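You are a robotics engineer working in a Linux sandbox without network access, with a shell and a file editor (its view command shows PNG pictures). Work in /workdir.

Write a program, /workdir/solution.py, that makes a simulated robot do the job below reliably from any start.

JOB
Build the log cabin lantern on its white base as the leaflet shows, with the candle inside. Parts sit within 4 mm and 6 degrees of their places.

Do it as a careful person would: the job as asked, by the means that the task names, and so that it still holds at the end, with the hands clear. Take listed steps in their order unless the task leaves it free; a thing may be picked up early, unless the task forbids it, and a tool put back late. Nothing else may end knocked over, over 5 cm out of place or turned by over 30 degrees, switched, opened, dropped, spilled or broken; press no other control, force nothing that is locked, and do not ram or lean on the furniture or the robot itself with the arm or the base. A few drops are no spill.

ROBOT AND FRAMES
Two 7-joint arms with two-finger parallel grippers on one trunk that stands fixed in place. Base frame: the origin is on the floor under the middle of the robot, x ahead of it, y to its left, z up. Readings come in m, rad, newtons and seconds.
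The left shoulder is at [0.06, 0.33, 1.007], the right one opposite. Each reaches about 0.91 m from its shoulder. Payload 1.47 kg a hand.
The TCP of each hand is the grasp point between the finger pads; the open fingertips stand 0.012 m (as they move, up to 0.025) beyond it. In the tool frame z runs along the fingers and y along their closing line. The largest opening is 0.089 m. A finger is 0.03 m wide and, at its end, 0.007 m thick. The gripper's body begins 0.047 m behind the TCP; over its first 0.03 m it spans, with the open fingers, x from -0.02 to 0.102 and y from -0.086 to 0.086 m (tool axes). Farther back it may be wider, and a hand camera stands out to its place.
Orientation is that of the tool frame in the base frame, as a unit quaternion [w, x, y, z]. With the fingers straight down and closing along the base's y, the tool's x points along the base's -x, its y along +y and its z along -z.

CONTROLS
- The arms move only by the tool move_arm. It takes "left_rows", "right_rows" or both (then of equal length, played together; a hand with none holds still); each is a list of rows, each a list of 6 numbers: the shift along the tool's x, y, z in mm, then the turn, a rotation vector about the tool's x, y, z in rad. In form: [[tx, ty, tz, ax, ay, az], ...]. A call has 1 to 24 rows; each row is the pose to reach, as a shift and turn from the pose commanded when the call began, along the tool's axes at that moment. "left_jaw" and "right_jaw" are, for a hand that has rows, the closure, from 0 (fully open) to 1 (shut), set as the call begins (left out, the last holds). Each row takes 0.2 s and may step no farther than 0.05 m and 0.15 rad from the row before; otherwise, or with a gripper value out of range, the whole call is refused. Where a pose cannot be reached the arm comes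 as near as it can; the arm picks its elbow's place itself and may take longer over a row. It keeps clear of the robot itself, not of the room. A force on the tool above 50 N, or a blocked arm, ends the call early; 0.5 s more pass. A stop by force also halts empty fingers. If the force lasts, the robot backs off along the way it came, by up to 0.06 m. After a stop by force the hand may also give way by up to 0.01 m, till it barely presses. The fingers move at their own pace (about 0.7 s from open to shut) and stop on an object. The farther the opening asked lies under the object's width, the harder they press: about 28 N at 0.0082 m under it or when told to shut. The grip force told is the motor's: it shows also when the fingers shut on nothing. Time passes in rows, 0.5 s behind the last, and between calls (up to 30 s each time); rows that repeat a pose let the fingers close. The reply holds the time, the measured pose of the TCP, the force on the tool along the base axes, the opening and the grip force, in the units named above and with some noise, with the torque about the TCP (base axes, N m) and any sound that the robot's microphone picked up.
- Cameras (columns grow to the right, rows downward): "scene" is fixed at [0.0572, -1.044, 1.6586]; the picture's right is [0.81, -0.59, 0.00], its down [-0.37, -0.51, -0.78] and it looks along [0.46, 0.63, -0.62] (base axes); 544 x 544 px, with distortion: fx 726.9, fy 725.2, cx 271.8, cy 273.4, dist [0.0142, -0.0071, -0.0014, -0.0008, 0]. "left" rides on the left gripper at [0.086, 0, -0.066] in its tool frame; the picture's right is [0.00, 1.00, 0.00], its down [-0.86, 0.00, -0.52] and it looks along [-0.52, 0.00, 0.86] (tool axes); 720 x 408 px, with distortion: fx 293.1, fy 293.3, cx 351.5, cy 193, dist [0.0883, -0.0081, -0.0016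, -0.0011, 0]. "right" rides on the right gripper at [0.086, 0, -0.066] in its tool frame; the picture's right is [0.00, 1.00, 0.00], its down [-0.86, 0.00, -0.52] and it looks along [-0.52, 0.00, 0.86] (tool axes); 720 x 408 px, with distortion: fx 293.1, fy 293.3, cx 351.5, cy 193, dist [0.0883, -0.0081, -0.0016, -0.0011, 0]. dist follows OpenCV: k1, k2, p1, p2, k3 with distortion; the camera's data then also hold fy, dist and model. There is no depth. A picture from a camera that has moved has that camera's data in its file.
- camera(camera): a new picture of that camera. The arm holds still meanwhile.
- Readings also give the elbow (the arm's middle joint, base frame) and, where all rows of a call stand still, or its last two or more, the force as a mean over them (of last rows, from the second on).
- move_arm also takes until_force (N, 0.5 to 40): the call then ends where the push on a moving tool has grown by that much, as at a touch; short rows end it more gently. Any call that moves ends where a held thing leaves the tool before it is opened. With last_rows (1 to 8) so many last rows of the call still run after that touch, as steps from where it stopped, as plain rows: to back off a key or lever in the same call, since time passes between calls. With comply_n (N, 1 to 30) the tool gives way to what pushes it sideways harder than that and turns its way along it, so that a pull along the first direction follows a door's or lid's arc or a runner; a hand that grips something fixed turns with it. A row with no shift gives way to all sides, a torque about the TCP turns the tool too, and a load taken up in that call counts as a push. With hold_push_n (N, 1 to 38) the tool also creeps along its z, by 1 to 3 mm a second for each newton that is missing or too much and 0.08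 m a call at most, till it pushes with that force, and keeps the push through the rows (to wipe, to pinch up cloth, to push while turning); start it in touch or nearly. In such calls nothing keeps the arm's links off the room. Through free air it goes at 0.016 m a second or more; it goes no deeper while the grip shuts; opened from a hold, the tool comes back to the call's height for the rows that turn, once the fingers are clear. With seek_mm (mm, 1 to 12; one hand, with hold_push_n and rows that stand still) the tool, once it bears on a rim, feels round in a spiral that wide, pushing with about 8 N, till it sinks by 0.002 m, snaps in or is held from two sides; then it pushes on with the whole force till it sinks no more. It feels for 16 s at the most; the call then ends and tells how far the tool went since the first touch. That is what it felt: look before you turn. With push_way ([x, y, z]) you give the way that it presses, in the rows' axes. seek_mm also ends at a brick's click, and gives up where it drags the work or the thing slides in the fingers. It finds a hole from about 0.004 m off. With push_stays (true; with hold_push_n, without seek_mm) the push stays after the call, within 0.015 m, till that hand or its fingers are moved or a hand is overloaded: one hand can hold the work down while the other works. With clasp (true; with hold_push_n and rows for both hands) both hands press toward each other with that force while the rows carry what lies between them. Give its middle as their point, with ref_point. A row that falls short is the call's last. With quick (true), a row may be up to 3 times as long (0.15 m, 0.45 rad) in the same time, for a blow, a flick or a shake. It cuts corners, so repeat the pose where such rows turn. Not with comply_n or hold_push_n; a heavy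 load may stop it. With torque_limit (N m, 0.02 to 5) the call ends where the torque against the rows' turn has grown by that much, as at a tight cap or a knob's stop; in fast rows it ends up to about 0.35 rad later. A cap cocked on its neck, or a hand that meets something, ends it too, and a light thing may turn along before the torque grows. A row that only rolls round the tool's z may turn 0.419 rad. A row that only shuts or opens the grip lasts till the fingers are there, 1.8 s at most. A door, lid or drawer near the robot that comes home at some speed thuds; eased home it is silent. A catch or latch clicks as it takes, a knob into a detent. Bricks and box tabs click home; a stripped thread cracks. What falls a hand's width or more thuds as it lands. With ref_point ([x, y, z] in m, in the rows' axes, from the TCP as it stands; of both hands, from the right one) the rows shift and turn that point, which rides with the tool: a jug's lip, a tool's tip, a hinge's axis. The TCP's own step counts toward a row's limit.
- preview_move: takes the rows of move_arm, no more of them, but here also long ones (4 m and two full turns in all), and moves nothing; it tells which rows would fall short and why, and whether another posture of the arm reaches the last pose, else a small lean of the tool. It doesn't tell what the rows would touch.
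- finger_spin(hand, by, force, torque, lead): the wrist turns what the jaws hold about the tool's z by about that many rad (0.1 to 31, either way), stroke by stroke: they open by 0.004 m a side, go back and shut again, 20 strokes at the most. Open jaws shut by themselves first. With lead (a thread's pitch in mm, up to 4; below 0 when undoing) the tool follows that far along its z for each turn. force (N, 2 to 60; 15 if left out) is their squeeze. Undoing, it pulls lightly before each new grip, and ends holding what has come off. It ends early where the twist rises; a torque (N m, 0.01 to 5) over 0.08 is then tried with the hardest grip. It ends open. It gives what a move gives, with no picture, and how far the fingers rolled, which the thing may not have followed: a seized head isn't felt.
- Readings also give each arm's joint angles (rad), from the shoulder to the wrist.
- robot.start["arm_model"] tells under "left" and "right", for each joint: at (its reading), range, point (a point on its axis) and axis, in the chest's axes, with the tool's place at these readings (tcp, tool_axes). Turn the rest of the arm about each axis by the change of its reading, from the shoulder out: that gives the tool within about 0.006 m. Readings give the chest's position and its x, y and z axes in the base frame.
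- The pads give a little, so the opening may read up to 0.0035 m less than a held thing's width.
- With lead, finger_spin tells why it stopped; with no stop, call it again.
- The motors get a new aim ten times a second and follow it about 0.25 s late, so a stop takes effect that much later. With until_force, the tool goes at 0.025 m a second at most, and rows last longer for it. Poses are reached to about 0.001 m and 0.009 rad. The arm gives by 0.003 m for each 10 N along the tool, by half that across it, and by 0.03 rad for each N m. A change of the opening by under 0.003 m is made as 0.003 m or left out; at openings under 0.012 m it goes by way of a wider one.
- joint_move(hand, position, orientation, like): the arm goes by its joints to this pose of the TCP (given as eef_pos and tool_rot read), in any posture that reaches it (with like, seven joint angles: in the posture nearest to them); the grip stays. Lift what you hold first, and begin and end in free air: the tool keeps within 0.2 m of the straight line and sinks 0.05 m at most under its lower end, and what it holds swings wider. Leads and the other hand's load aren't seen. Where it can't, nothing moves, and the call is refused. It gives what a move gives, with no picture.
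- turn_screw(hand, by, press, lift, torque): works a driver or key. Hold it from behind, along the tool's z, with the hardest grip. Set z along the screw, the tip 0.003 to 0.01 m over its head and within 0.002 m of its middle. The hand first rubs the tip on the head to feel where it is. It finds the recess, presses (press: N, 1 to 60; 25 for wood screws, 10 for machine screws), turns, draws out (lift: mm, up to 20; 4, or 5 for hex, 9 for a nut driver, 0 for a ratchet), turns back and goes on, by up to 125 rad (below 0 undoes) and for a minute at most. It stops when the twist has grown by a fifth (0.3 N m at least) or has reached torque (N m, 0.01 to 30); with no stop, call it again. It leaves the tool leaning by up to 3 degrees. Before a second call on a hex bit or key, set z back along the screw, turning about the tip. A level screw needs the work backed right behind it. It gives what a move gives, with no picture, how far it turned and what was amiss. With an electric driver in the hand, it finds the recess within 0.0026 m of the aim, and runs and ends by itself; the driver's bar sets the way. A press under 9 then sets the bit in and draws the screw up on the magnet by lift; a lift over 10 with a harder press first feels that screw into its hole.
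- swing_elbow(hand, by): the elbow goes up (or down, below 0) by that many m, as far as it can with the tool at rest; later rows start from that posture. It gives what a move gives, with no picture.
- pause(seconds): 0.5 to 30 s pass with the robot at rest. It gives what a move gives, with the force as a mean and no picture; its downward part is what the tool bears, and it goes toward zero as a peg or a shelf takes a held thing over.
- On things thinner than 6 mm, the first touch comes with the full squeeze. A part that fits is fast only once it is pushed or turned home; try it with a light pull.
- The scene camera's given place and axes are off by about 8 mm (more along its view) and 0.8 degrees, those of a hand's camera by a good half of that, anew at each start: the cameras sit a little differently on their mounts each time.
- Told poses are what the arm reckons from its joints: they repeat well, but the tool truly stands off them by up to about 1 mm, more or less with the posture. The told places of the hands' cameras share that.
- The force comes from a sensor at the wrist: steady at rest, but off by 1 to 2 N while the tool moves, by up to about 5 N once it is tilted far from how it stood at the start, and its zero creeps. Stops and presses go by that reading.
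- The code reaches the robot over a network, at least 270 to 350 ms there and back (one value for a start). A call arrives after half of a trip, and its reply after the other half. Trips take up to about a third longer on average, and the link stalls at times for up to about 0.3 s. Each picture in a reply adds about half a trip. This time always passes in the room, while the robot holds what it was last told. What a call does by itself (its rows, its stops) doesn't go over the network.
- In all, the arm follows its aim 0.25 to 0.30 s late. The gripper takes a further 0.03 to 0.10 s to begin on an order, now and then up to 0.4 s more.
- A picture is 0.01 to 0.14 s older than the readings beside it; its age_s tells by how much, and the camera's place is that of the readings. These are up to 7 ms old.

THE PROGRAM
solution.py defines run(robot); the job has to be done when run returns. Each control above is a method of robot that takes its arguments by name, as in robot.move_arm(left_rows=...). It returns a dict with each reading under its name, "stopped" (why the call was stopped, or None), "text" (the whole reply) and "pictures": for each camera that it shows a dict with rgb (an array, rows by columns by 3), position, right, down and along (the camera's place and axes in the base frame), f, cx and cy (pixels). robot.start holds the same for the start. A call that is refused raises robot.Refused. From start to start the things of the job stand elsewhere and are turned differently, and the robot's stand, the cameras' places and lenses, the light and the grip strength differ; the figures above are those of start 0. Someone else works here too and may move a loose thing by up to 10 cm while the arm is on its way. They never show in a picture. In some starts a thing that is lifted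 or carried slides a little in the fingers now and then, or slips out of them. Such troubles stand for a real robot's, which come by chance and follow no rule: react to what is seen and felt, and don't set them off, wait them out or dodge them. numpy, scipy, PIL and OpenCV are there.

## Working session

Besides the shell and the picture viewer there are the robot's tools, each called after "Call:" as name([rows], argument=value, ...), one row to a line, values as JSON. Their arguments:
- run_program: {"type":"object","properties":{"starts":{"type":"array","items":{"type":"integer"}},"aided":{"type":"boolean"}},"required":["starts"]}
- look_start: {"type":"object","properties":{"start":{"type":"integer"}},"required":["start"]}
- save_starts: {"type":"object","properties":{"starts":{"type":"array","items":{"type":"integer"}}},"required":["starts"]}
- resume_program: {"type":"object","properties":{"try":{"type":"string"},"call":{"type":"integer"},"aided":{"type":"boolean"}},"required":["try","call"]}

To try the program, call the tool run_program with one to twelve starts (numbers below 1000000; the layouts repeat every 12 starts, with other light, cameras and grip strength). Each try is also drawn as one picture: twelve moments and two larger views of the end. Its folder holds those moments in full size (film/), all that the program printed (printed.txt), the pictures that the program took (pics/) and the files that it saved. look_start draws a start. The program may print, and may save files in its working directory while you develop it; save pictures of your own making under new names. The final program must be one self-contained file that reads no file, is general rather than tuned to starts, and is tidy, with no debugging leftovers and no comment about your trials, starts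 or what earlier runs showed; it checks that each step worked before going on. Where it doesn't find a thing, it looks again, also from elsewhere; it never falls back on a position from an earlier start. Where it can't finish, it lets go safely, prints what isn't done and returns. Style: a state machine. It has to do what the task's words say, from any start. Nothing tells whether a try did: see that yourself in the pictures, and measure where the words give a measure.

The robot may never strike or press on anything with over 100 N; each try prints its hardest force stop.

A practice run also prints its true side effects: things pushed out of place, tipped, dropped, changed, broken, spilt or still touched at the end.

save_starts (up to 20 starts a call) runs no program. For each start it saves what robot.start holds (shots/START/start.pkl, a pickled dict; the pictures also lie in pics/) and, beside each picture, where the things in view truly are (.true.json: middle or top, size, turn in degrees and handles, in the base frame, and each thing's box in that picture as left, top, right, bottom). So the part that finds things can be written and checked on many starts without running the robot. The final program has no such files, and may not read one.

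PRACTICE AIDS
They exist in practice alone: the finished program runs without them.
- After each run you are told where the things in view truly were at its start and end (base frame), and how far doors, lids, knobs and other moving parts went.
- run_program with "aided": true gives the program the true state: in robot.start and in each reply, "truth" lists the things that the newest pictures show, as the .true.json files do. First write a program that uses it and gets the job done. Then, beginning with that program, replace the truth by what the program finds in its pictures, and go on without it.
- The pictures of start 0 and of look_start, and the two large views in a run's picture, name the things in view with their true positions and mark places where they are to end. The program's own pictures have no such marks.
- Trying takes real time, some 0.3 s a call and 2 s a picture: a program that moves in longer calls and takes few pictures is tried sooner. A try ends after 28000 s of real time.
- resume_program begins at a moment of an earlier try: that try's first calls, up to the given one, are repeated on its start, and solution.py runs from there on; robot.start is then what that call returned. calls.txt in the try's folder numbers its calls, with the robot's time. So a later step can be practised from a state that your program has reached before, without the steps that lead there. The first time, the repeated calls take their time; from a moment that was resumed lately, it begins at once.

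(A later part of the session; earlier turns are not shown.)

```bash
cd /workdir; sed -n 1,330p src/i_job.py
```

```text
# --------------------------------------------------------------------------------------
# The job: a state machine. Each state does its step, checks it and gives the next state
# --------------------------------------------------------------------------------------

HOVER = 17  # how high over its seat a part is lined up
FLAT = spread((1.5, 1.5, 0.15), (0.1, 0.1, 1.5))
FREE = spread(1.0, (3, 1, 1))
SEATED = spread((0.5, 0.5, 0.2), (0.4, 0.15, 0.3))
SLIDE = spread((3, 0.2, 3), (0.7, 5, 0.5))


class Stuck(Exception):
    """The job cannot go on."""


def sits(part, place, slack=1.0):
    """Whether a part is at a place, whichever way round it lies."""
    twin = nearest_twin(part.kind, place, part.pose)
    points = part.shape.middle + 0.75 * (part.shape.corners - part.shape.middle)
    off = apply(part.pose, points) - apply(twin, points)
    return np.linalg.norm(off, axis=1).max() < 3.2 * slack and np.abs(off[:, 2]).max() < 2.2 * slack


def lies_flat(part):
    return part.pose[2, 2] > 0.9995 and part.pose[2, 3] < TABLE + 1


def footprint(thing, x, y):
    return apply(thing.pose, box(x, y, [0]))[[0, 2, 3, 1], :2]


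class Job:
    def __init__(self, robot):
        self.robot = robot
        self.arms = [Arm(robot, "left"), Arm(robot, "right")]
        self.steps = leaflet_steps()
        self.seats = [seat for step in self.steps for seat in step]
        self.base, self.mat, self.leaflet = None, None, None
        self.loose, self.lost = [], []
        self.seat, self.plan, self.held, self.watcher, self.final = None, None, None, None, False
        self.tries, self.failed, self.inspected = Counter(), [], []

    def run(self):
        state = self.survey
        try:
            while state:
                state = state()
        except (Stuck, self.robot.Refused) as trouble:
            print("Stopped:", trouble)
            self.let_go()
        missing = [seat.kind for seat in self.seats if seat.part is None]
        print("Not in place: " + ", ".join(missing) if missing else "The lantern is built.")

    # What is known ---------------------------------------------------------------------

    @property
    def seated(self):
        return [seat.part for seat in self.seats if seat.part]

    @property
    def things(self):
        return [thing for thing in (self.base, self.leaflet, *self.seated, *self.loose) if thing]

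    def besides(self, part):
        return [thing for thing in self.things if thing is not part]

    def other(self, arm):
        return self.arms[arm is self.arms[0]]

    def place_of(self, seat):
        """The seat's pose, shifted and turned as the parts that bear it are."""
        place, points, shifts = self.base.pose @ seat.local, [], []
        for under in (under for under in seat.on if under.part):
            meant = nearest_twin(under.kind, self.base.pose @ under.local, under.part.pose)
            points.append(apply(inverse(place), under.part.middle) * EX)
            moved = apply(under.part.pose @ inverse(meant), apply(place, points[-1]))
            shifts.append(apply(inverse(place), moved) - points[-1])
        if not points:
            return place
        share = 0.5 if seat.kind.endswith("log") else 1.0
        yaw = (shifts[0][1] - shifts[-1][1]) / (points[0][0] - points[-1][0]) if len(points) > 1 else 0
        return place @ from_twist(share * np.r_[np.mean(shifts, axis=0)[:2], 0, 0, 0, yaw])

    def on_mat(self, points):
        result = within(points, self.mat)
        if self.leaflet:
            result &= ~within(points, footprint(self.leaflet, (12, 400), (-215, 215)))
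        return result

    def bears(self, seat):
        return any(other.part and seat in other.on for other in self.seats)

    def seat_part(self, seat, part):
        self.loose.remove(part)
        seat.part = part
        part.ride(self.base)
        part.anchor()

    def unseat(self, part):
        part.ride(None)
        for seat in self.seats:
            if seat.part is part:
                seat.part = None
                self.loose.append(part)
        self.inspected = [other for other in self.inspected if other is not part]

    def lose(self, part):
        self.unseat(part)
        self.loose.remove(part)
        self.lost.append(part)
        self.held = None if self.held is part else self.held

    # Moving and looking ------------------------------------------------------------------

    def travel(self, arm, joints):
        """Takes the arm to a posture by a free way. Gives whether it got there."""
        load = self.held if self.held and self.held.carrier is arm.grip else None
        room = Room(self.besides(load) + [self.other(arm).body()])
        routes = (Router(room, arm, load, margin).route(arm.joints, joints) for margin in (18, 10))
        route = next(filter(None, routes), None)
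        if route is None or any(arm.swing(stop) for stop in route):
            return False
        return apart(arm.tool.pose, arm.chain.place(joints)[0])[0] < 12

    def park(self, arm):
        if apart(arm.tool.pose, arm.park)[0] > 20:
            for _ in range(3):
                if self.travel(arm, arm.chain.posture(arm.park, arm.joints, 0.1)[0]):
                    return
                arm.go(shifted(arm.tool.pose, (-10, 0, 40)), 4, until_force=10)
            raise Stuck(f"the {arm.name} arm cannot get out of the way")

    def look_from(self, arm, views):
        """Pictures from those of the views (eye, target, yaw) that the arm can get to."""
        self.park(self.other(arm))
        pictures = []
        for view in views:
            joints = arm.chain.posture(arm.view(*view), arm.joints, 0.1)[0]
            if joints is not None and self.travel(arm, joints):
                if arm.opening < WIDEST - 10 and Room(self.things).gap(arm.tool.pose, hand_solids(WIDEST)) > 15:
                    arm.set_opening(WIDEST)
                pictures.append(arm.look(self.other(arm)))
                pictures[-1].read_colours(self.things)
        return pictures

    def look_all_over(self, arm, shift=0):
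        side, y = arm.side, 35 * (arm.side - 1) + shift
        return self.look_from(arm, [((520, 300 * side + y, 1060), (570, 300 * side + y, TABLE), 0),
                                    ((700, 430 * side + y, 1020), (720, 300 * side + y, TABLE), -70 * side),
                                    ((660, 390 * side + y, 1060), (750, 380 * side + y, TABLE), 0),
                                    ((640, 130 * side + y, 1020), (730, 80 * side + y, TABLE), -20 * side)])

    def look_round(self, point):
        """Pictures of a point from above and from the sides."""
        point, pictures = np.r_[point[:2], min(point[2], TABLE + 60)], []
        x, y = np.clip(point[0] - 70, 480, 690), point[1]
        for arm in sorted(self.arms, key=lambda arm: np.linalg.norm(arm.tool.pose[:3, 3] - point)):
            if y * arm.side > -220:
                pictures += self.look_from(arm, [((x, y + 40 * arm.side, 1070), point, 0),
                                                 ((x + 40, y + 170 * arm.side, 1030), point, -65 * arm.side),
                                                 ((x - 130, y + 90 * arm.side, 1000), point, -22 * arm.side)])
        return pictures

    def look_at_cabin(self, arm):
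        """Pictures of the cabin from the front and from the arm's side."""
        middle = apply(self.base.pose @ CABIN, 70 * EZ)
        return self.look_from(arm, [(middle + (-215, 10 * arm.side, 130), middle, 0),
                                    (middle + (-120, 190 * arm.side, 140), middle, -58 * arm.side)])

    def sharpen(self, pictures, reaches=(5, 3, 2, 1.5), doubtful=()):
        """Fits the hands' poses and all known things to the pictures."""
        free = {picture.tool: spread(1.0, 0.12) for picture in pictures}
        free[self.base] = spread((1, 1, 0.1), (0.03, 0.03, 0.3))
        free.update({part: FREE if part in doubtful else SEATED for part in self.seated})
        for part in self.loose:
            free[part] = FLAT if lies_flat(part) else FREE
        if self.held:
            arm = next(arm for arm in self.arms if arm.grip is self.held.carrier)
            free.update({self.held: spread(0.2, (1, 0.1, 0.1)), arm.grip: SLIDE, arm.tool: spread(1.0, 0.12)})
        fit(pictures, self.besides(self.leaflet), free, reaches, self.things)

    def check_base(self, pictures):
        """Where the base has been shifted, follows it with all that is built on it."""
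        base, built, was = self.base, [self.base, *self.seated], self.base.pose
        judge = Search(pictures, self.besides(base))
        support = judge.support(base)
        if support.edges > 0.45 or support.seen < 0.12:
            return
        places = np.array([was @ pose((x, y, 0)) @ turn(EZ, yaw) for x, y, yaw in
                           box(range(-100, 101, 20), range(-100, 101, 20), range(-24, 25, 8))])
        search = Search(pictures, [thing for thing in self.things if thing not in built])
        scores = 3 * search.colour_score(base.shape, places, 500)[0]
        scores += sum(search.colour_score(part.shape, places @ part.local, 60)[0] for part in self.seated) / len(built)
        results = [(max(support.edges + 0.25, 0.6), was)]
        for place in [was, *places[np.argsort(-scores)[:6]]]:
            base.put(place)
            fit(pictures, built, {base: spread((12, 12, 0.1), (0.02, 0.02, 6))}, (20, 14, 9, 6, 4, 3, 2), search.known)
            results.append((judge.support(base).edges, base.pose))
        base.put(max(results, key=lambda result: result[0])[1])

    def check_neighbours(self, pictures):
        """Counts as lost the loose parts that should show in the pictures and do not."""
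        things = self.things
        odds, areas = sum(picture.agreement(things) for picture in pictures)
        for thing, total, area in zip(things, odds, areas):
            if thing in self.loose and thing is not self.held and area > 120 and total < -0.1 * area:
                if Search(pictures, self.besides(thing)).support(thing).absent:
                    self.lose(thing)

    def check_cabin(self, pictures):
        """From the top down, takes back as loose or lost what does not sit right."""
        for seat in reversed(self.seats):
            if seat.part and not self.bears(seat):
                part, known = seat.part, seat.part in self.inspected
                support = self.trace(pictures, part, spread(2, 2), gain=0.25 if known else 0.1)
                if support.absent and not (known and (support.colour > -0.1 or support.edges > 0.4)):
                    self.lose(part)
                elif not sits(part, self.place_of(seat), 1.15 if known else 1):
                    self.unseat(part)
        for part in self.seated:
            part.anchor()

    def take_in(self, pictures, reaches=(5, 3, 2, 1.5), doubtful=()):
        if not pictures:
            raise Stuck("the camera cannot be brought to where it has to look")
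        self.sharpen(pictures, reaches, doubtful)
        was = self.base.pose
        self.check_base(pictures)
        if apart(was, self.base.pose)[0] > 0.5:
            self.sharpen(pictures, reaches, doubtful)

    def trace(self, pictures, part, sizes, pivot=None, gain=0.04):
        """Gives a part's support. Where that is poor, the part is first sought near by: some times
        these sizes of twist about the pivot away."""
        search = Search(pictures, self.besides(part))
        support, place = search.support(part), part.pose
        for scale in (1, 2.5, 5):
            if support.edges > 0.6 or support.seen < 0.15:
                break
            trial = Thing(part.kind, place)
            search.align(trial, scale * sizes, pivot)
            fit(pictures, [trial], {trial: spread(0.5, 0.7)}, (3, 2, 1.5), search.known)
            if search.support(trial).worth > support.worth + gain + 0.02 * scale:
                part.put(trial.pose)
                part.nominal = None
                self.sharpen(pictures, (3, 2, 1.5))
                support = search.support(part)
        return support

    def observe(self, arm, part, sizes, pivot=None):
        """Takes a picture, fits everything to it, and gives the support of one part."""
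        picture = arm.look(self.other(arm))
        picture.read_colours(self.things)
        self.take_in([picture])
        support = self.trace([picture], part, sizes, pivot, 0.02)
        self.check_neighbours([picture])
        return support

    def observe_held(self):
        """Sees whether the part has slid in the fingers.

        Its own hand's camera judges its distance poorly, so a slight change of that is not believed.
        """
        arm, part = self.plan.arm, self.held
        grip, local = arm.grip.local, part.local
        support = self.observe(self.watcher, part, spread((3, 0.1, 3), (1, 4, 0.3)), inverse(local))
        change = to_twist(arm.grip.local @ part.local @ inverse(grip @ local) @ grip)[:3] - grip[:3, 3]
        sight = unit(grip[:3, 3] - CAMERA[:3, 3])
        across, angle = np.linalg.norm(np.cross(change, sight)), apart(arm.grip.local @ part.local, grip @ local)[1]
        if self.watcher is arm and across < 1.2 and abs(change @ sight) < 2.5 and angle < 2:
            arm.grip.local, part.local = grip, local
        return support

    def post_watcher(self, place):
        """A board held by its faces shows edge-on to its own hand, so the other hand comes to watch the place."""
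        self.watcher = self.plan.arm
        if self.plan.part.kind == "board" and abs(self.plan.hold[2, 1]) > 0.9:
            arm, target = self.other(self.plan.arm), place[:3, 3]
            for back, aside, yaw in itertools.product((90, 130), (110, 160), (40, 70, 0)):
                view = arm.view(target + (-back, aside * arm.side, 230), target, -yaw * arm.side)
                joints, strain = arm.chain.posture(view, arm.joints, 0.1)
                if strain < 4 and self.travel(arm, joints):
                    self.watcher = arm
                    return

    # States -----------------------------------------------------------------------------

    def survey(self):
        """Finds the cameras' true places, the mat, the base, the leaflet and the parts."""
        pictures = []
        for shift in (0, 50, -50):
            for arm in self.arms:
                new = self.look_all_over(arm, shift)
                if new and not shift:
                    find_mount(new[len(new) // 2])
                pictures += new
            self.mat = find_mat(pictures)
            self.base = None if self.mat is None else find_base(pictures, self.mat)
            if self.base:
                break
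        else:
            raise Stuck("the base was not found")
        mounts = {arm.mount: spread((0.1, 0.1, 0.5), 0.5) for arm in self.arms}
        fit(pictures, [self.base], {**mounts, self.base: spread((8, 8, 0.3), (0.05, 0.05, 3))}, (6, 5, 4, 3, 2))
        self.leaflet = find_leaflet(pictures, self.mat, [self.base])
        self.lost = [Thing(seat.kind, self.base.pose) for seat in self.seats]
        for _ in range(4):
            self.gather(pictures, "upright", 0.55)
            free = {arm.mount: spread((0.3, 0.3, 0.5), 0.5) for arm in self.arms}
            free.update({picture.tool: spread(0.7, 0.08) for picture in pictures})
            free.update({thing: FLAT for thing in self.besides(self.leaflet)})
            fit(pictures, self.besides(self.leaflet), free, (4, 3, 2, 1.5), self.things)
            if not self.lost:
                break
        return self.choose

    def gather(self, pictures, lying, bar, hints=()):
        """Finds lost parts in the pictures."""
        kinds = [part.kind for part in self.lost]
        for found in Search(pictures, self.things).collect(kinds, self.on_mat, lying, bar, hints):
            kin = [part for part in self.lost if part.kind == found.kind]
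            self.lost.remove(min(kin, key=lambda part: np.linalg.norm(part.middle - found.middle)))
            found.put(nearest_twin(found.kind, found.pose, np.eye(4)))
            self.loose.append(found)

    def search(self):
        """Looks for the lost parts: round where they last were, then all over the table."""
        tours = [lambda: self.look_round(self.lost[0].middle)]
```

```bash
cd /workdir; sed -n 331,640p src/i_job.py; cat dev/hooks.py dev/tip.py dev/chaos.py
```

```text
        tours += [lambda shift=shift: [p for arm in self.arms for p in self.look_all_over(arm, shift)]
                  for shift in (40, -40)]
        for tour in tours + tours[:1]:
            pictures = tour()
            if pictures:
                self.take_in(pictures)
                self.gather_all(pictures)
                self.check_neighbours(pictures)
                self.check_cabin(pictures)
                self.gather_all(pictures)
            if not self.lost:
                return self.choose
        raise Stuck("not found: " + ", ".join(part.kind for part in self.lost))

    def gather_all(self, pictures):
        for lying, hinted in (("piled", True), ("upright", False), ("fallen", False), ("piled", False), ("piled", True)):
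            if self.lost:
                self.gather(pictures, lying, 0.55, self.lost if hinted else ())

    def choose(self):
        """Picks the next seat in the leaflet's order, a part for it and a way to get it there."""
        if self.lost:
            return self.search
        step = next((step for step in self.steps if not all(seat.part for seat in step)), [])
        empty = [seat for seat in step if not seat.part]
        if len(empty) == len(step) and any(part not in self.inspected for part in self.seated):
            return self.inspect
        if not empty:
            return self.finish
        self.seat = max(empty, key=lambda seat: round(self.place_of(seat)[0, 3] / 30))
        self.tries[self.seat] += 1
        if self.tries[self.seat] > 16:
            raise Stuck(f"the {self.seat.kind} does not get to its seat")
        for seat, part in itertools.product([self.seat] if self.seat.kind == "board" else empty, self.loose):
            if part.kind == seat.kind and sits(part, self.place_of(seat)):
                self.seat_part(seat, part)
                return self.choose
        strays = self.strays()
        parts = strays[-1:] or [part for part in self.loose if part.kind == self.seat.kind]
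        self.plan, self.final = None, False
        if parts[0].kind == self.seat.kind and len(strays) < 2:
            self.plan_seating(parts, empty)
        self.plan = self.plan or self.plan_clearing(parts, strays)
        if self.plan is None:
            raise Stuck(f"no way was found to move a {parts[0].kind}")
        return self.approach

    def strays(self):
        """The loose parts that lie on the base, the cabin or one another, the highest last."""
        outline = footprint(self.base, (-145, 145), (-85, 85))
        found = [part for part in self.loose
                 if within(apply(part.pose, part.shape.cloud), outline, 5).any() or not at_rest(part, [])]
        return sorted(found, key=lambda part: part.middle[2])

    def planner(self, part, shun=None):
        return Planner(self.arms, part, self.besides(part), self.mat, self.failed, shun)

    def plan_seating(self, parts, empty):
        """Plans to take one of the parts to the seat: at once, or else by way of another place."""
        place, planners = self.place_of(self.seat), [self.planner(part) for part in parts]
        spare = [self.place_of(seat) for seat in empty if seat is not self.seat and seat.kind == "board"]
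        direct = cheapest(planner.direct(planner.part.pose, place) for planner in planners)
        self.final = direct is not None
        self.plan = direct or cheapest(planner.staged(place, spare) for planner in planners)

    def plan_clearing(self, parts, strays):
        """A transfer that makes one of the parts easier to take, or else takes away what is in their way."""
        movable = self.loose + [seat.part for seat in self.seats if strays and seat.part and not self.bears(seat)]
        gaps = {other: min(Room([other]).gap(part.pose, part.shape.solids, 110, False) for part in parts)
                for other in movable if other not in parts and not self.tries[other]}
        awkward = [part for part in parts if (part in strays or not lies_flat(part)) and self.tries[part] < 3]
        for part in awkward + sorted((other for other in gaps if gaps[other] < 100), key=gaps.get):
            planner = self.planner(part, None if part in parts else parts[0].middle)
            plan = planner.aside() or planner.handed() or planner.nearer()
            if plan:
                self.tries[part] += 1
                self.unseat(part)
                return plan
        return None

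    def reach(self, plan):
        """Brings the hand near the part, opened a little wider than that. Gives whether it got there."""
        arm, opening = plan.arm, min(plan.width + PLAY, WIDEST)
        if arm.opening > opening + 3:
            arm.set_opening(opening)
        if not self.travel(arm, plan.pick.empty_joints):
            self.failed.append(plan)
            return False
        if arm.opening < opening - 3:
            arm.set_opening(opening)
        return True

    def close_on(self, plan):
        """Takes the part. Gives whether, by the opening, that is between the fingers; if not, backs off."""
        arm, part, tool = plan.arm, plan.part, plan.part.pose @ plan.hold
        above = tool @ inverse(plan.pick.tool) @ plan.pick.empty
        arm.follow([above] + line_of(above, tool, 3.5), plan.width + PLAY, until_force=8)
        if apart(arm.tool.pose, tool)[0] < 3:
            arm.set_opening(0)
            if abs(arm.opening + 0.4 - plan.width) < 2.5:
                miss = to_twist(inverse(arm.tool.pose) @ tool) * [1, 0, 1, 0, 1, 0]
                arm.grip.local = pose((0, 0, fingertip(plan.width) - 8))
                part.put(arm.tool.pose @ from_twist(miss) @ inverse(plan.hold))
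                part.ride(arm.grip)
                self.held = part
                return True
            arm.set_opening(plan.width + PLAY)
        arm.go(above, 10)
        self.failed.append(plan)
        return False

    def approach(self):
        """Brings the hand near the part, and sees whether that still lies where it was."""
        plan, arm, part = self.plan, self.plan.arm, self.plan.part
        self.park(self.other(arm))
        if not self.reach(plan):
            self.park(arm)
            return self.choose
        planned = plan.pick.tool @ inverse(plan.hold)
        self.post_watcher(planned)
        sizes = spread((3, 3, 0), (0, 0, 2)) if lies_flat(part) else spread(1.2, 1.5)
        if self.observe(self.watcher, part, sizes).absent and part in self.loose:
            self.lose(part)
        distance, angle = apart(planned, part.pose)
        return self.choose if self.lost or distance > 4 or angle > 5 else self.grasp

    def grasp(self):
        self.park(self.other(self.plan.arm))
        if self.close_on(self.plan):
            return self.carry
        self.lose(self.plan.part)
        return self.search

    def holding(self):
        return self.plan.arm.opening > 0.5 * self.plan.width

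    def carry(self):
        plan, arm = self.plan, self.plan.arm
        arm.go(shifted(arm.tool.pose, plan.pick.loaded[:3, 3] - plan.pick.tool[:3, 3]), 8)
        arrived = self.holding() and self.travel(arm, plan.drop.loaded_joints)
        if not self.holding():
            return self.dropped
        if not arrived:
            return self.put_back
        self.post_watcher(plan.goal)
        return self.hand_over if plan.drop.aloft else self.line_up

    def hand_over(self):
        """The other hand takes the part out of the first one, by a hold with which it can be set upright."""
        first, part, giver, taker = self.plan, self.held, self.plan.arm, self.other(self.plan.arm)
        self.observe_held()
        for _ in range(4):
            second = first.planner.taken_over(taker, part.pose, giver.body()) if self.holding() else None
            if second and self.reach(second):
                planned = part.pose
                seen = not self.observe(taker, part, spread(1.2, 1.5)).absent
                if seen and max(apart(planned, part.pose)) < 5 and self.close_on(second):
                    giver.set_opening(first.width + PLAY)
                    giver.go(giver.tool.pose @ inverse(first.drop.tool) @ first.drop.empty, 8)
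                    self.plan = second
                    self.park(giver)
                    return self.carry
            giver.set_opening(0)
        return self.put_back if self.holding() else self.dropped

    def dropped(self):
        self.lose(self.held)
        return self.search

    def goal(self):
        """The tool's pose at which the held part, as it lies in the fingers, is at its goal."""
        place = self.place_of(self.seat) if self.final else self.plan.goal
        in_hand = inverse(self.plan.arm.tool.pose) @ self.held.pose
        return nearest_twin(self.held.kind, place, self.held.pose) @ inverse(in_hand)

    def line_up(self):
        """Sees how the part lies in the fingers, and brings it right over its goal."""
        arm = self.plan.arm
        for _ in range(5):
            unseen = self.observe_held().absent
            over = shifted(self.goal(), HOVER * EZ)
            distance, angle = apart(arm.tool.pose, over)
            if unseen or np.linalg.norm((over - arm.tool.pose)[:2, 3]) > 35 or angle > 30:
                break
            if distance < 1.8 and angle < 0.8:
                return self.lower
            above = shifted(over, max(arm.tool.pose[2, 3] - over[2, 3], 0) * EZ)
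            arm.follow(line_of(arm.tool.pose, above, 8) + line_of(above, over, 4), until_force=8)
            if not self.holding():
                return self.dropped
        return self.put_back

    def descend(self, tool):
        """Lowers the held part toward the tool's pose till it bears. Gives how far above it that is."""
        arm = self.plan.arm
        top = shifted(tool, max(arm.tool.pose[2, 3] - tool[2, 3], 0) * EZ)
        arm.follow([top] + line_of(top, shifted(tool, -3.5 * EZ), 1.5), until_force=5)
        return arm.tool.pose[2, 3] - tool[2, 3]

    def rub(self, tool, way, size):
        """Slides the held part to and fro under a light push, so that it drops in where it had caught."""
        arm = self.plan.arm
        pressed = shifted(tool, (arm.tool.pose[2, 3] - tool[2, 3] - 1.3) * EZ)
        arm.follow([shifted(pressed, size * np.sin(angle) * way) for angle in np.linspace(0, 2 * np.pi, 13)])
        return self.descend(tool)

    def lower(self):
        """Lowers the part till it bears, and works it in where it has caught on a rim."""
        arm, part, tool = self.plan.arm, self.held, self.goal()
        height = self.descend(tool)
        along, across = part.pose[:3, :2].T
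        for way, size in ((across, 1.8), (along, 2.0), (across, 2.8), (along, 2.8)):
            if self.holding() and self.final and (height > 3.5 or (height > 1.6 and size <= 2)):
                height = self.rub(tool, way, size)
        if not self.holding():
            return self.dropped
        if height > 3.5:
            arm.go(shifted(tool, LIFT * EZ), 6)
            self.tries[self.seat] += 1
            return self.line_up if self.tries[self.seat] % 4 else self.put_back
        if self.final and part.kind == "ridge":
            self.rub(tool, along, 2.6)
        return self.centre if self.final and part.kind not in ("board", *ROUND) else self.release

    def centre(self):
        """The joints of the cabin have play: draws the seated part, and the stack with it, to the middle of that."""
        arm, part = self.plan.arm, self.held
        off = (apply(self.base.pose @ self.seat.local, part.shape.middle) - part.middle) * [1, 1, 0]
        if np.linalg.norm(off) > 1.1:
            arm.go(shifted(arm.tool.pose, off), 0.7, until_force=8)
        return self.release

    def put_back(self):
        """Sets the held part down: where it came from, or on the mat if it came from the other hand."""
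        plan, arm = self.plan, self.plan.arm
        self.failed.append(plan)
        self.park(self.other(arm))
        if not plan.pick.aloft:
            plan.goal, plan.drop, self.final = plan.pick.tool @ inverse(plan.hold), plan.pick, False
        if not self.travel(arm, plan.drop.loaded_joints):
            if not self.holding():
                return self.dropped
            raise Stuck(f"the {self.held.kind} cannot be set down")
        self.post_watcher(plan.goal)
        self.observe_held()
        arm.go(shifted(self.goal(), -3 * EZ), 2, until_force=5)
        return self.release

    def release(self):
        """Lets go, backs off, and sees whether the part lies as it should."""
        plan, arm, part = self.plan, self.plan.arm, self.held
        place = nearest_twin(part.kind, self.place_of(self.seat) if self.final else plan.goal, part.pose)
        aside = apply(inverse(place), part.middle) - part.shape.middle
        arm.set_opening(plan.width + PLAY)
        self.held = None
        part.ride(None)
        part.put(place @ pose(aside * [1, 1, 0]))
        arm.go(shifted(arm.tool.pose, plan.drop.empty[:3, 3] - plan.drop.tool[:3, 3]), 8)
        if self.final:
            self.seat_part(self.seat, part)
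        support = self.observe(self.watcher, part, spread(2, 2))
        part.nominal = part.local if self.final else None
        if part not in self.lost and (support.absent or not sits(part, place, 1.5)):
            self.lose(part)
        return self.choose

    def inspect(self):
        """Looks at the cabin from two sides, and sees whether its parts sit right."""
        pictures = self.look_at_cabin(self.plan.arm) or self.look_round(self.base.middle)
        self.take_in(pictures, (7, 5, 4, 3, 2, 1.5), [part for part in self.seated if part not in self.inspected])
        self.check_cabin(pictures)
        self.inspected = self.seated
        return self.choose

    def finish(self):
        for arm in self.arms:
            self.park(arm)

    def let_go(self):
        """Sets down what is held, and takes the hands away."""
        try:
            if self.held:
                arm = self.plan.arm
                arm.go(shifted(arm.tool.pose, (TABLE - self.held.middle[2]) * EZ), 3, until_force=5)
                arm.set_opening(self.plan.width + PLAY)
                self.held.ride(None)
                self.held = None
                arm.go(shifted(arm.tool.pose, LIFT * EZ), 8)
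            self.finish()
        except (Stuck, self.robot.Refused) as trouble:
            print("The hands could not be parked:", trouble)


def run(robot):
    Job(robot).run()


# ---- development hooks ----
import pickle as _pk, time as _tm, traceback as _tb
np.set_printoptions(precision=1, suppress=True, linewidth=200, legacy='1.25')
_LOG = open('log.txt', 'w'); _STATE = {'t': 0, 'n': 0}; _SNAP = []
def _log(*a): print('%4d %3d' % (_STATE['t'], _STATE['n']), *a, file=_LOG, flush=True)
def _tw(t): return to_twist(t) * [1, 1, 1, 57.3, 57.3, 57.3]
class _Robot:
    def __init__(s, r): s.r = r; s.start = r.start; s.Refused = r.Refused
    def __getattr__(s, name):
        def call(**kw):
            try: rep = getattr(s.r, name)(**kw)
            except s.r.Refused as e: _log('   REFUSED', name, str(e)[:200]); raise
            _STATE['n'] += 1; _STATE['t'] = rep.get('t', _STATE['t'])
            if name != 'camera':
                h = kw.get('hand') or ('left' if 'left_rows' in kw else 'right')
                odd = [l for l in rep['text'].split('\n') if any(w in l for w in ('reach', 'sound', 'Sound', 'short', 'thud', 'heard'))]
                _log('   ', name[:4], h[0], len(kw.get(h + '_rows', [])), 1000 * np.array(rep[h + '_eef_pos']), 'F', np.array(rep[h + '_force']), 'w%.1f' % (1000 * rep[h + '_grip_width']), (rep['stopped'] or '')[:90], *[o[:150] for o in odd])
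            return rep
        return call
def _wrap_state(name):
    f = getattr(Job, name)
    def g(self):
        t0 = _tm.process_time(); _log(name.upper()); pre = [(s_, s_.part) for s_ in self.seats if s_.part]; was = list(self.inspected); nxt = f(self)
        if name == 'choose' and nxt is not None and nxt.__name__ == 'approach':
            p = self.plan
            _log('  plan', p.part.kind, p.part.pose[:3, 3], 'final' if self.final else 'HAND' if p.drop.aloft else 'STAGE', p.goal[:3, 3], p.arm.name, 'z', np.round(10 * p.pick.tool[:3, 2]), np.round(10 * p.drop.tool[:3, 2]), 'w', p.width, 'at', p.hold[:3, 3], 'cost %.1f cpu %.1f' % (p.cost, _tm.process_time() - t0))
        if name == 'survey': _log('  survey', len(self.loose), [t.kind for t in self.lost], self.leaflet and self.leaflet.pose[:2, 3], [_tw(a.mount.local) for a in self.arms], 'cpu %.1f' % (_tm.process_time() - t0))
        if name == 'release' and self.seat.part: _log('  seated', self.seat.kind, _tw(inverse(nearest_twin(self.seat.kind, self.seat.local, self.seat.part.local)) @ self.seat.part.local))
        if name == 'inspect':
            for s_, p_ in pre:
                o = _tw(inverse(nearest_twin(p_.kind, self.place_of(s_), p_.pose)) @ p_.pose); u = Search(_STATE['pics'], self.besides(p_)).support(p_)
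                if p_ not in was or s_.part is None or u.worth < 0.7 and u.seen > .2: _log('  insp', 'ok ' if s_.part else 'BAD', p_.kind, o, 'e%.2f c%.2f s%.2f' % (u.edges, u.colour, u.seen), 'abs %.1f' % np.linalg.norm(p_.middle - apply(self.base.pose @ s_.local, p_.shape.middle)))
            _snap(self, _STATE['pics'])
        if name == 'choose': _pk.dump(_state(self), open('state_%03d.pkl' % _STATE['n'], 'wb'))
        return nxt
    g.__name__ = name; setattr(Job, name, g)
def _state(j):
    return dict(base=j.base.pose, leaflet=j.leaflet and j.leaflet.pose, mat=j.mat, loose=[(t.kind, t.pose) for t in j.loose], lost=[(t.kind, t.pose) for t in j.lost],
                seats=[s.part and s.part.local for s in j.seats], mounts=[a.mount.local for a in j.arms], joints=[a.joints for a in j.arms], tools=[a.tool.pose for a in j.arms], openings=[a.opening for a in j.arms])
for _n in [n for n in 'survey search choose approach grasp carry dropped line_up lower put_back release finish inspect centre hand_over'.split() if hasattr(Job, n)]: _wrap_state(_n)
_look = Arm.look
def _look2(self, other):
    p = _look(self, other); p.n = _STATE['n']; p.hand = self.name; p.opening = self.opening; return p
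Arm.look = _look2
_sharpen = Job.sharpen
def _snap(self, pictures):
    for p in pictures: _SNAP.append(dict(n=p.n, hand=p.hand, told=p.tool.carrier.pose, tool=p.tool.local, mount=p.mount.local, opening=p.opening, things=[(t.kind, t.pose) for t in self.things], held=self.held and self.things.index(self.held)))
    _pk.dump(_SNAP, open('snaps.pkl', 'wb'))
_observe = Job.observe
def _observe2(self, arm, part, *a, **k):
    before = inverse(arm.tool.pose) @ part.pose if part is self.held else part.pose; lost = list(self.lost); pics = []
    look = arm.look; arm.look = lambda o: (pics.append(look(o)), pics[-1])[1]
    s = _observe(self, arm, part, *a, **k); del arm.look
    after = inverse(arm.tool.pose) @ part.pose if part is self.held else part.pose
    _log('  see', part.kind, 'e%.2f c%.2f s%.2f' % (s.edges, s.colour, s.seen), 'moved', _tw(inverse(before) @ after), 'slack', arm.tool.pose[:3, 3] - arm.tool.carrier.pose[:3, 3], *['LOST ' + t.kind for t in self.lost if t not in lost])
    _snap(self, pics); return s
Job.observe = _observe2
_gather = Job.gather
def _gather2(self, pictures, lying, *a):
    n = len(self.loose); _gather(self, pictures, lying, *a)
    def sup(t): u = Search(pictures, self.besides(t)).support(t); return 'e%.2f c%.2f' % (u.edges, u.colour)
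    _log('  gather', lying, [(t.kind, t.middle, t.pose[2, :3], sup(t)) for t in self.loose[n:]] if len(self.loose) - n < 4 else len(self.loose) - n)
    if len(self.loose) > n or _STATE.get('last') is not pictures: _snap(self, pictures)
    _STATE['last'] = pictures
Job.gather = _gather2
_lf = Job.look_from
def _lf2(self, arm, views):
    _STATE['pics'] = _lf(self, arm, views)
    if len(_STATE['pics']) < len(views): _log('  VIEWS', len(_STATE['pics']), 'of', len(views))
    return _STATE['pics']
Job.look_from = _lf2
_cb = Job.check_base
def _cb2(self, pictures):
    was = self.base.pose; t0 = _tm.process_time(); _cb(self, pictures)
    if _tm.process_time() - t0 > 1.0 * len(pictures) or apart(was, self.base.pose)[0] > .1: _log('  BASE', _tw(inverse(was) @ self.base.pose))
Job.check_base = _cb2
_lose = Job.lose
def _lose2(self, part):
    _log('  lose', part.kind, part.pose[:3, 3]); _lose(self, part)
Job.lose = _lose2
_ds = Job.descend
def _ds2(self, tool):
    h = _ds(self, tool); _log('  height %.1f' % h); return h
Job.descend = _ds2
_route = Router.route
def _route2(self, a, b):
    t0 = _tm.process_time(); r = _route(self, a, b)
    if r is None or _tm.process_time() - t0 > 2: _log('  route', r and len(r), 'gaps %.1f %.1f cpu %.1f' % (self.gap(a), self.gap(b), _tm.process_time() - t0), a, b)
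    return r
Router.route = _route2
def run(robot):
    job = Job(_Robot(robot))
    try: job.run()
    except Exception: _log(_tb.format_exc()); print(_tb.format_exc()[-600:])
_rng = np.random.default_rng(); _TODO = list(_rng.permutation(['gable', 'ridge', 'board'])) + list(_rng.permutation(['short log', 'chimney', 'tree', 'gable'])); _SP = [False]
def _choose(self):
    if self.lost: return self.search
    self.final, self.seat = False, self.seats[0]
    tipped = [p for p in self.loose if p.pose[2, 2] < .97 or not at_rest(p, [])]
    _SP[0] = not tipped
    if tipped:
        self.tries['x'] += 1
        if self.tries['x'] > 30: raise Stuck('loop')
        self.plan = self.plan_clearing(tipped[:1], tipped)
        if not self.plan: raise Stuck('no plan')
    elif _TODO: self.plan = cheapest(self.planner(p).aside() for p in self.loose if p.kind == _TODO[0])
    else: return self.finish
    return self.approach
Job.choose = _choose; _wrap_state('choose')
_lu = Job.line_up
def line_up(self):
    if not _SP[0]: return _lu(self)
    plan, arm = self.plan, self.plan.arm; kind = _TODO.pop(0); mid = self.held.shape.middle
    for _ in range(300):
        a = _rng.choice([-1, 1]) * (_rng.uniform(100, 125) if kind == 'board' else _rng.uniform(70, 95))
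        tool = shifted(plan.goal @ pose(mid) @ turn(EZ, _rng.uniform(0, 360)) @ turn(EX, a) @ pose(-mid) @ plan.hold, _rng.uniform(55, 140) * EZ)
        q, s = arm.chain.posture(tool, arm.joints, .1)
        if s < 4 and Room(self.besides(self.held)).gap(tool, hand_solids(60)) > 15 and self.travel(arm, q): break
    _log('  CHAOS', kind, arm.tool.pose[:3, 3], a)
    arm.follow(line_of(arm.tool.pose, arm.tool.pose @ pose(-50 * EZ), 9), min(plan.width + 30, WIDEST))
    return self.dropped
Job.line_up = line_up
_rng = np.random.default_rng(); _carry = Job.carry; _P = CHAOS_P
def carry(self):
    plan, arm = self.plan, self.plan.arm
    if _rng.random() > _P(self) or self.tries[self.seat] > 2 or plan.pick.aloft: return _carry(self)
    arm.go(shifted(arm.tool.pose, plan.pick.loaded[:3, 3] - plan.pick.tool[:3, 3]), 8)
    route = Router(Room(self.besides(self.held)), arm, self.held, 10).route(arm.joints, plan.drop.loaded_joints)
    if not route or not self.holding(): return _carry(self)
    way = [arm.joints] + route; s = (1 - _rng.random() ** 2 * .8) * len(route); i = min(int(s), len(route) - 1)
    for q in way[1:i + 1]: arm.swing(q)
    arm.swing(way[i] + (s - i) * (way[i + 1] - way[i]))
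    _log('  CHAOS', plan.part.kind, self.held.middle)
    arm.go(arm.tool.pose @ from_twist(_rng.normal(size=6) * spread(4, 4)), 4, until_force=5)
    arm.follow([shifted(arm.tool.pose, (0, 0, 8 * k)) for k in (1, 2)], min(plan.width + 8, WIDEST))
    arm.set_opening(0)
    return self.dropped
Job.carry = carry
```

```bash
cd /workdir; cat w/s.sh; cat w/show.py | head -40; w/s.sh 019_start11 140 226 170 | head -150
```

```text
#!/bin/bash
awk -v a=$2 -v b=$3 '$2>=a && $2<=b' /workdir/runs/$1/log.txt | sed 's/stopped in row [0-9]* ([a-z]* hand):/STOP/; s/slack.*\]//; s/  */ /g' | cut -c1-${4:-120}
exec(open('/workdir/w/dev.py').read())
def snaps(d): return pickle.load(open(d+'/snaps.pkl','rb'))
def pic_files(d):
    return [f for f in sorted(glob.glob(d+'/pics/*.png'),key=lambda f:int(os.path.basename(f).split('_')[0])) if not os.path.basename(f).startswith('000')]
def restore(d,s,cache={}):
    if d not in cache: cache[d]=[(f,told_tool(json.load(open(f[:-4]+'.json')))) for f in pic_files(d)]
    f=[f for f,t in cache[d] if np.abs(t-s['told']).max()<1e-6 and s['hand'] in f][0]
    p=load(f,{s['hand']:Guess(s['mount'])},s['opening']); p.tool.local=s['tool']
    return p,[Thing(a,b) for a,b in s['things']]
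if __name__=='__main__':
    d=glob.glob('/workdir/runs/'+sys.argv[1]+'*')[0]; S={s['n']:s for s in snaps(d)}; ims=[]
    ns=[int(a) for a in sys.argv[2:] if a[0]!='-']
    for n in ns:
        p,T=restore(d,S[n]); im=draw(p,[] if '-r' in sys.argv else T,2 if '-2' in sys.argv else 1); cv2.putText(im,str(n),(5,22),0,.7,(0,255,255),2); ims.append(im)
    sheet(ims)
 329 140 move l 10 [829.2 383.7 789.7] F [-0.8 0. -0.4] w37.6 
 330 141 move l 1 [829.3 383.6 790. ] F [-1. 0. -0.3] w27.5 
 330 141 CARRY
 333 142 move l 6 [828.9 384.3 830.5] F [-0.9 -0.1 -0.5] w27.5 
 335 143 join l 0 [774.2 419.2 830.4] F [-1. -0.4 -0.4] w27.5 
 335 143 REFUSED joint_move it found no way there; nothing moved
 342 144 move l 24 [745.4 390.1 817.4] F [-1.2 0.3 -0.7] w27.5 
 346 145 move l 16 [752. 436.1 826.6] F [-1.3 0.4 -1.2] w27.5 
 346 145 CHAOS chimney [752. 436.1 826.6] 72.15197653527554
 348 146 move l 6 [713.7 464.2 842. ] F [-1.7 0.4 -1. ] w58.9 
 348 146 DROPPED
 348 146 lose chimney [757. 444.8 826.9]
 348 146 SEARCH
 352 147 join l 0 [657.1 473.3 963.9] F [-0.9 -0.2 -0.9] w58.9 
 353 148 move l 1 [657.1 473.8 963.6] F [-1. 0.5 -0.7] w88.7 
 358 150 join l 0 [583.6 517.4 903.3] F [-1.4 0.4 -1.1] w88.7 
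 358 151 VIEWS 2 of 3
 358 151 gather piled []
 358 151 gather upright []
 358 151 gather fallen []
 358 151 gather piled []
 358 151 gather piled []
 358 151 gather piled []
 358 151 gather upright []
 358 151 gather fallen []
 358 151 gather piled []
 358 151 gather piled []
 366 152 join l 0 [496.4 339.9 954. ] F [-1.3 0.1 -0.4] w88.7 
 371 154 join l 0 [693. 460.6 911.8] F [-1.3 0.2 -0.2] w88.7 
 375 156 join l 0 [649.7 426.4 952.5] F [-1.3 -0.2 -0.6] w88.7 
 378 158 join l 0 [635. 164.2 911.9] F [-1.2 -0.2 -0.8] w88.7 
 381 160 join l 0 [449.9 449.6 980.4] F [-0.2 0.2 -0.6] w88.7 
 383 161 join r 0 [ 496.5 -330.1 954.3] F [ 0.1 -0.3 -0.1] w88.7 
 388 163 join r 0 [ 693.1 -450.8 912.5] F [-0.7 0. 0.3] w88.7 
 392 165 join r 0 [ 649.3 -416.2 952.6] F [-0.1 -0.2 0. ] w88.7 
 395 167 join r 0 [ 635.2 -154.9 911.6] F [-0.3 -0.2 0.2] w88.7 
 395 168 gather piled []
 395 168 gather upright []
 395 168 gather fallen []
 395 168 gather piled []
 395 168 gather piled []
 395 168 lose tree [ 623.2 -464.4 740. ]
 395 168 gather piled []
 395 168 gather upright []
 395 168 gather fallen [('tree', array([ 547.3, -459.3, 757.9]), array([-0.1, -1. , -0.2]), 'e0.70 c0.76')]
 395 168 gather piled []
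 395 168 gather piled []
 410 169 join r 0 [ 449.7 -450.4 979.7] F [-0.1 -0.2 -0.1] w88.7 
 412 170 join l 0 [496.6 259.6 954.7] F [-1.3 -0.4 -0.6] w88.7 
 417 172 join l 0 [692.8 380.9 911.8] F [-1. 0. -0.4] w88.7 
 422 174 join l 0 [649.5 346.7 952. ] F [-0.9 0.4 -0.2] w88.7 
 424 176 join l 0 [635.6 85. 911.7] F [-1.5 0.1 -0.4] w88.7 
 428 178 join l 0 [449.5 449.2 979.8] F [-0.2 -0.1 0.1] w88.7 
 430 179 join r 0 [ 496. -410.2 954.6] F [-0.2 -0.7 -0.1] w88.7 
 434 181 join r 0 [ 693. -530.2 912.2] F [-0.1 0.1 -0.2] w88.7 
 438 183 join r 0 [ 649.1 -496.5 952.9] F [-0.1 -0.4 -0.2] w88.7 
 441 185 join r 0 [ 635.8 -236. 911.4] F [-0.3 -0.4 0.2] w88.7 
 441 186 gather piled []
 441 186 gather upright []
 441 186 gather fallen [('chimney', array([874.7, 396.7, 752.7]), array([ 0.3, -0.9, 0.1]), 'e0.78 c0.78')]
 441 186 CHOOSE
 441 186 plan tree [ 559.1 -498.3 765.8] STAGE [ 540. -500. 740.] right z [ 3. -4. -9.] [ 7. 7. -3.] w 34 at [ -5.2 -19.4 44.6] cost 5.2 cpu 0.3
 441 186 APPROACH
 448 187 move r 1 [ 635.2 -234.8 911.9] F [-0.2 -0.4 0.2] w43.2 
 450 188 join r 0 [ 635.6 -236. 975. ] F [-0.2 0. -0.2] w43.2 
 453 189 join r 0 [ 533.5 -456.2 815.1] F [ 0.1 -0.4 -0.2] w43.2 
 453 190 see tree e0.83 c0.67 s1.00 moved [-0. 0.5 -0. 0.3 0. -0. ] 
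 453 190 GRASP
 457 191 move r 13 [ 542.7 -455.1 776.1] F [ 0.1 -0.4 -0.2] w43.2 
 459 192 move r 1 [ 542.6 -455. 776.3] F [ 0.1 -0.3 -0.1] w40.9 
 460 193 move r 1 [ 542.6 -455. 776.3] F [ 0. -0.2 -0.2] w42.8 
 462 194 move r 4 [ 533.7 -456.7 814. ] F [ 0. -0.3 -0.1] w42.8 
 462 194 lose tree [ 559. -498.4 765.3]
 462 194 SEARCH
 463 195 join r 0 [ 534. -456.8 844.2] F [-0.5 -0.3 0. ] w42.8 
 466 196 join r 0 [ 462.5 -486.7 964.3] F [ 0.1 -0.3 -0.3] w42.8 
 468 197 move r 1 [ 462.6 -486.8 963.9] F [ 0.1 -0.2 -0.2] w88.7 
 472 199 join r 0 [ 510.9 -605.9 924.7] F [-0.2 0.2 -0.2] w88.7 
 474 201 join r 0 [ 383.4 -532.1 897.9] F [-0.2 -0.5 -0.4] w88.7 
 474 202 gather piled [('tree', array([ 547.7, -459.3, 756.4]), array([-0.1, -1. , -0.2]), 'e0.68 c0.74')]
 474 202 CHOOSE
 474 202 plan chimney [892.2 393.1 751.2] STAGE [780. 500. 740.] left z [ 4. -0. -9.] [ 2. 8. -5.] w 28.6 at [ 5.6 -20.9 36.4] cost 5.5 cpu 0.2
 474 202 APPROACH
 480 203 join r 0 [ 450.2 -449.8 980. ] F [-0.1 -0.5 -0.2] w88.7 
 481 204 move l 1 [450.2 449.6 980. ] F [-0.5 -0.3 0. ] w37.6 
 485 205 join l 0 [857.9 396. 865.1] F [-0.3 -0.4 -0.4] w37.6 
 487 206 join l 0 [858. 396.6 807. ] F [-0.8 -0.1 -0.4] w37.6 
 487 207 see chimney e0.59 c0.28 s1.00 moved [-0.2 -0.5 -0.1 0.3 -0.1 -0. ] 
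 487 207 GRASP
 492 208 move l 10 [858.6 397.2 773.4] F [-0.8 -0.3 -0.2] w37.6 
 493 209 move l 4 [857.4 395.5 806.8] F [-0.8 -0.2 -0.9] w37.6 
 493 209 lose chimney [892.2 392.8 751.6]
 493 209 SEARCH
 495 210 join l 0 [848.5 395.7 967.1] F [-0.4 -0.3 -0.6] w37.6 
 499 211 join l 0 [ 706.7 422.4 1057. ] F [-1.3 0. -1.4] w37.6 
 500 212 join l 0 [706.5 422.4 963.7] F [-1.2 0. -1. ] w37.6 
 502 213 move l 1 [706.4 422.9 964. ] F [-1.2 -0.3 -1. ] w88.7 
 505 215 join l 0 [ 707.4 422.5 1159.2] F [-1.2 -0.2 -0.9] w88.7 
 510 216 join l 0 [617.1 478. 908. ] F [-1.2 0. -1.3] w88.7 
 510 217 VIEWS 2 of 3
 510 217 gather piled [('chimney', array([875.1, 396.6, 752.8]), array([ 0.3, -1. , 0.1]), 'e0.63 c0.74')]
 510 217 CHOOSE
 510 217 plan tree [ 559.9 -497.6 764.7] STAGE [ 540. -500. 740.] right z [ 3. -4. -9.] [ 7. 7. -3.] w 34 at [ -5.2 -19.4 44.6] cost 8.2 cpu 0.2
 510 217 APPROACH
 516 218 join l 0 [450.2 450.7 980.7] F [-0.3 -0.4 -0.2] w88.7 
 517 219 move r 1 [ 450. -449.8 979.8] F [ 0.1 -0.3 -0.3] w42.8 
 520 220 join r 0 [ 534.7 -455.9 814.5] F [ 0.2 -0.3 -0.5] w42.8 
 520 221 see tree e0.83 c0.68 s1.00 moved [-0.1 0.1 -0.4 0.5 -0.3 -0. ] 
 520 221 GRASP
 524 222 move r 13 [ 542.6 -454.3 775. ] F [-0.1 -0.2 0. ] w42.8 
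 526 223 move r 1 [ 542.5 -454.1 775.1] F [ 0. -0.1 0.1] w41.2 
 527 224 move r 1 [ 542.5 -454.1 775.2] F [ 0. -0.2 0.1] w43.2 
 529 225 move r 5 [ 534. -458. 814.4] F [ 0. -0.1 -0.2] w43.2 
 529 225 lose tree [ 559.9 -498. 764.7]
 529 225 SEARCH
 532 226 join r 0 [ 462. -486.5 964.4] F [ 0.3 -0.1 0. ] w43.2 
```

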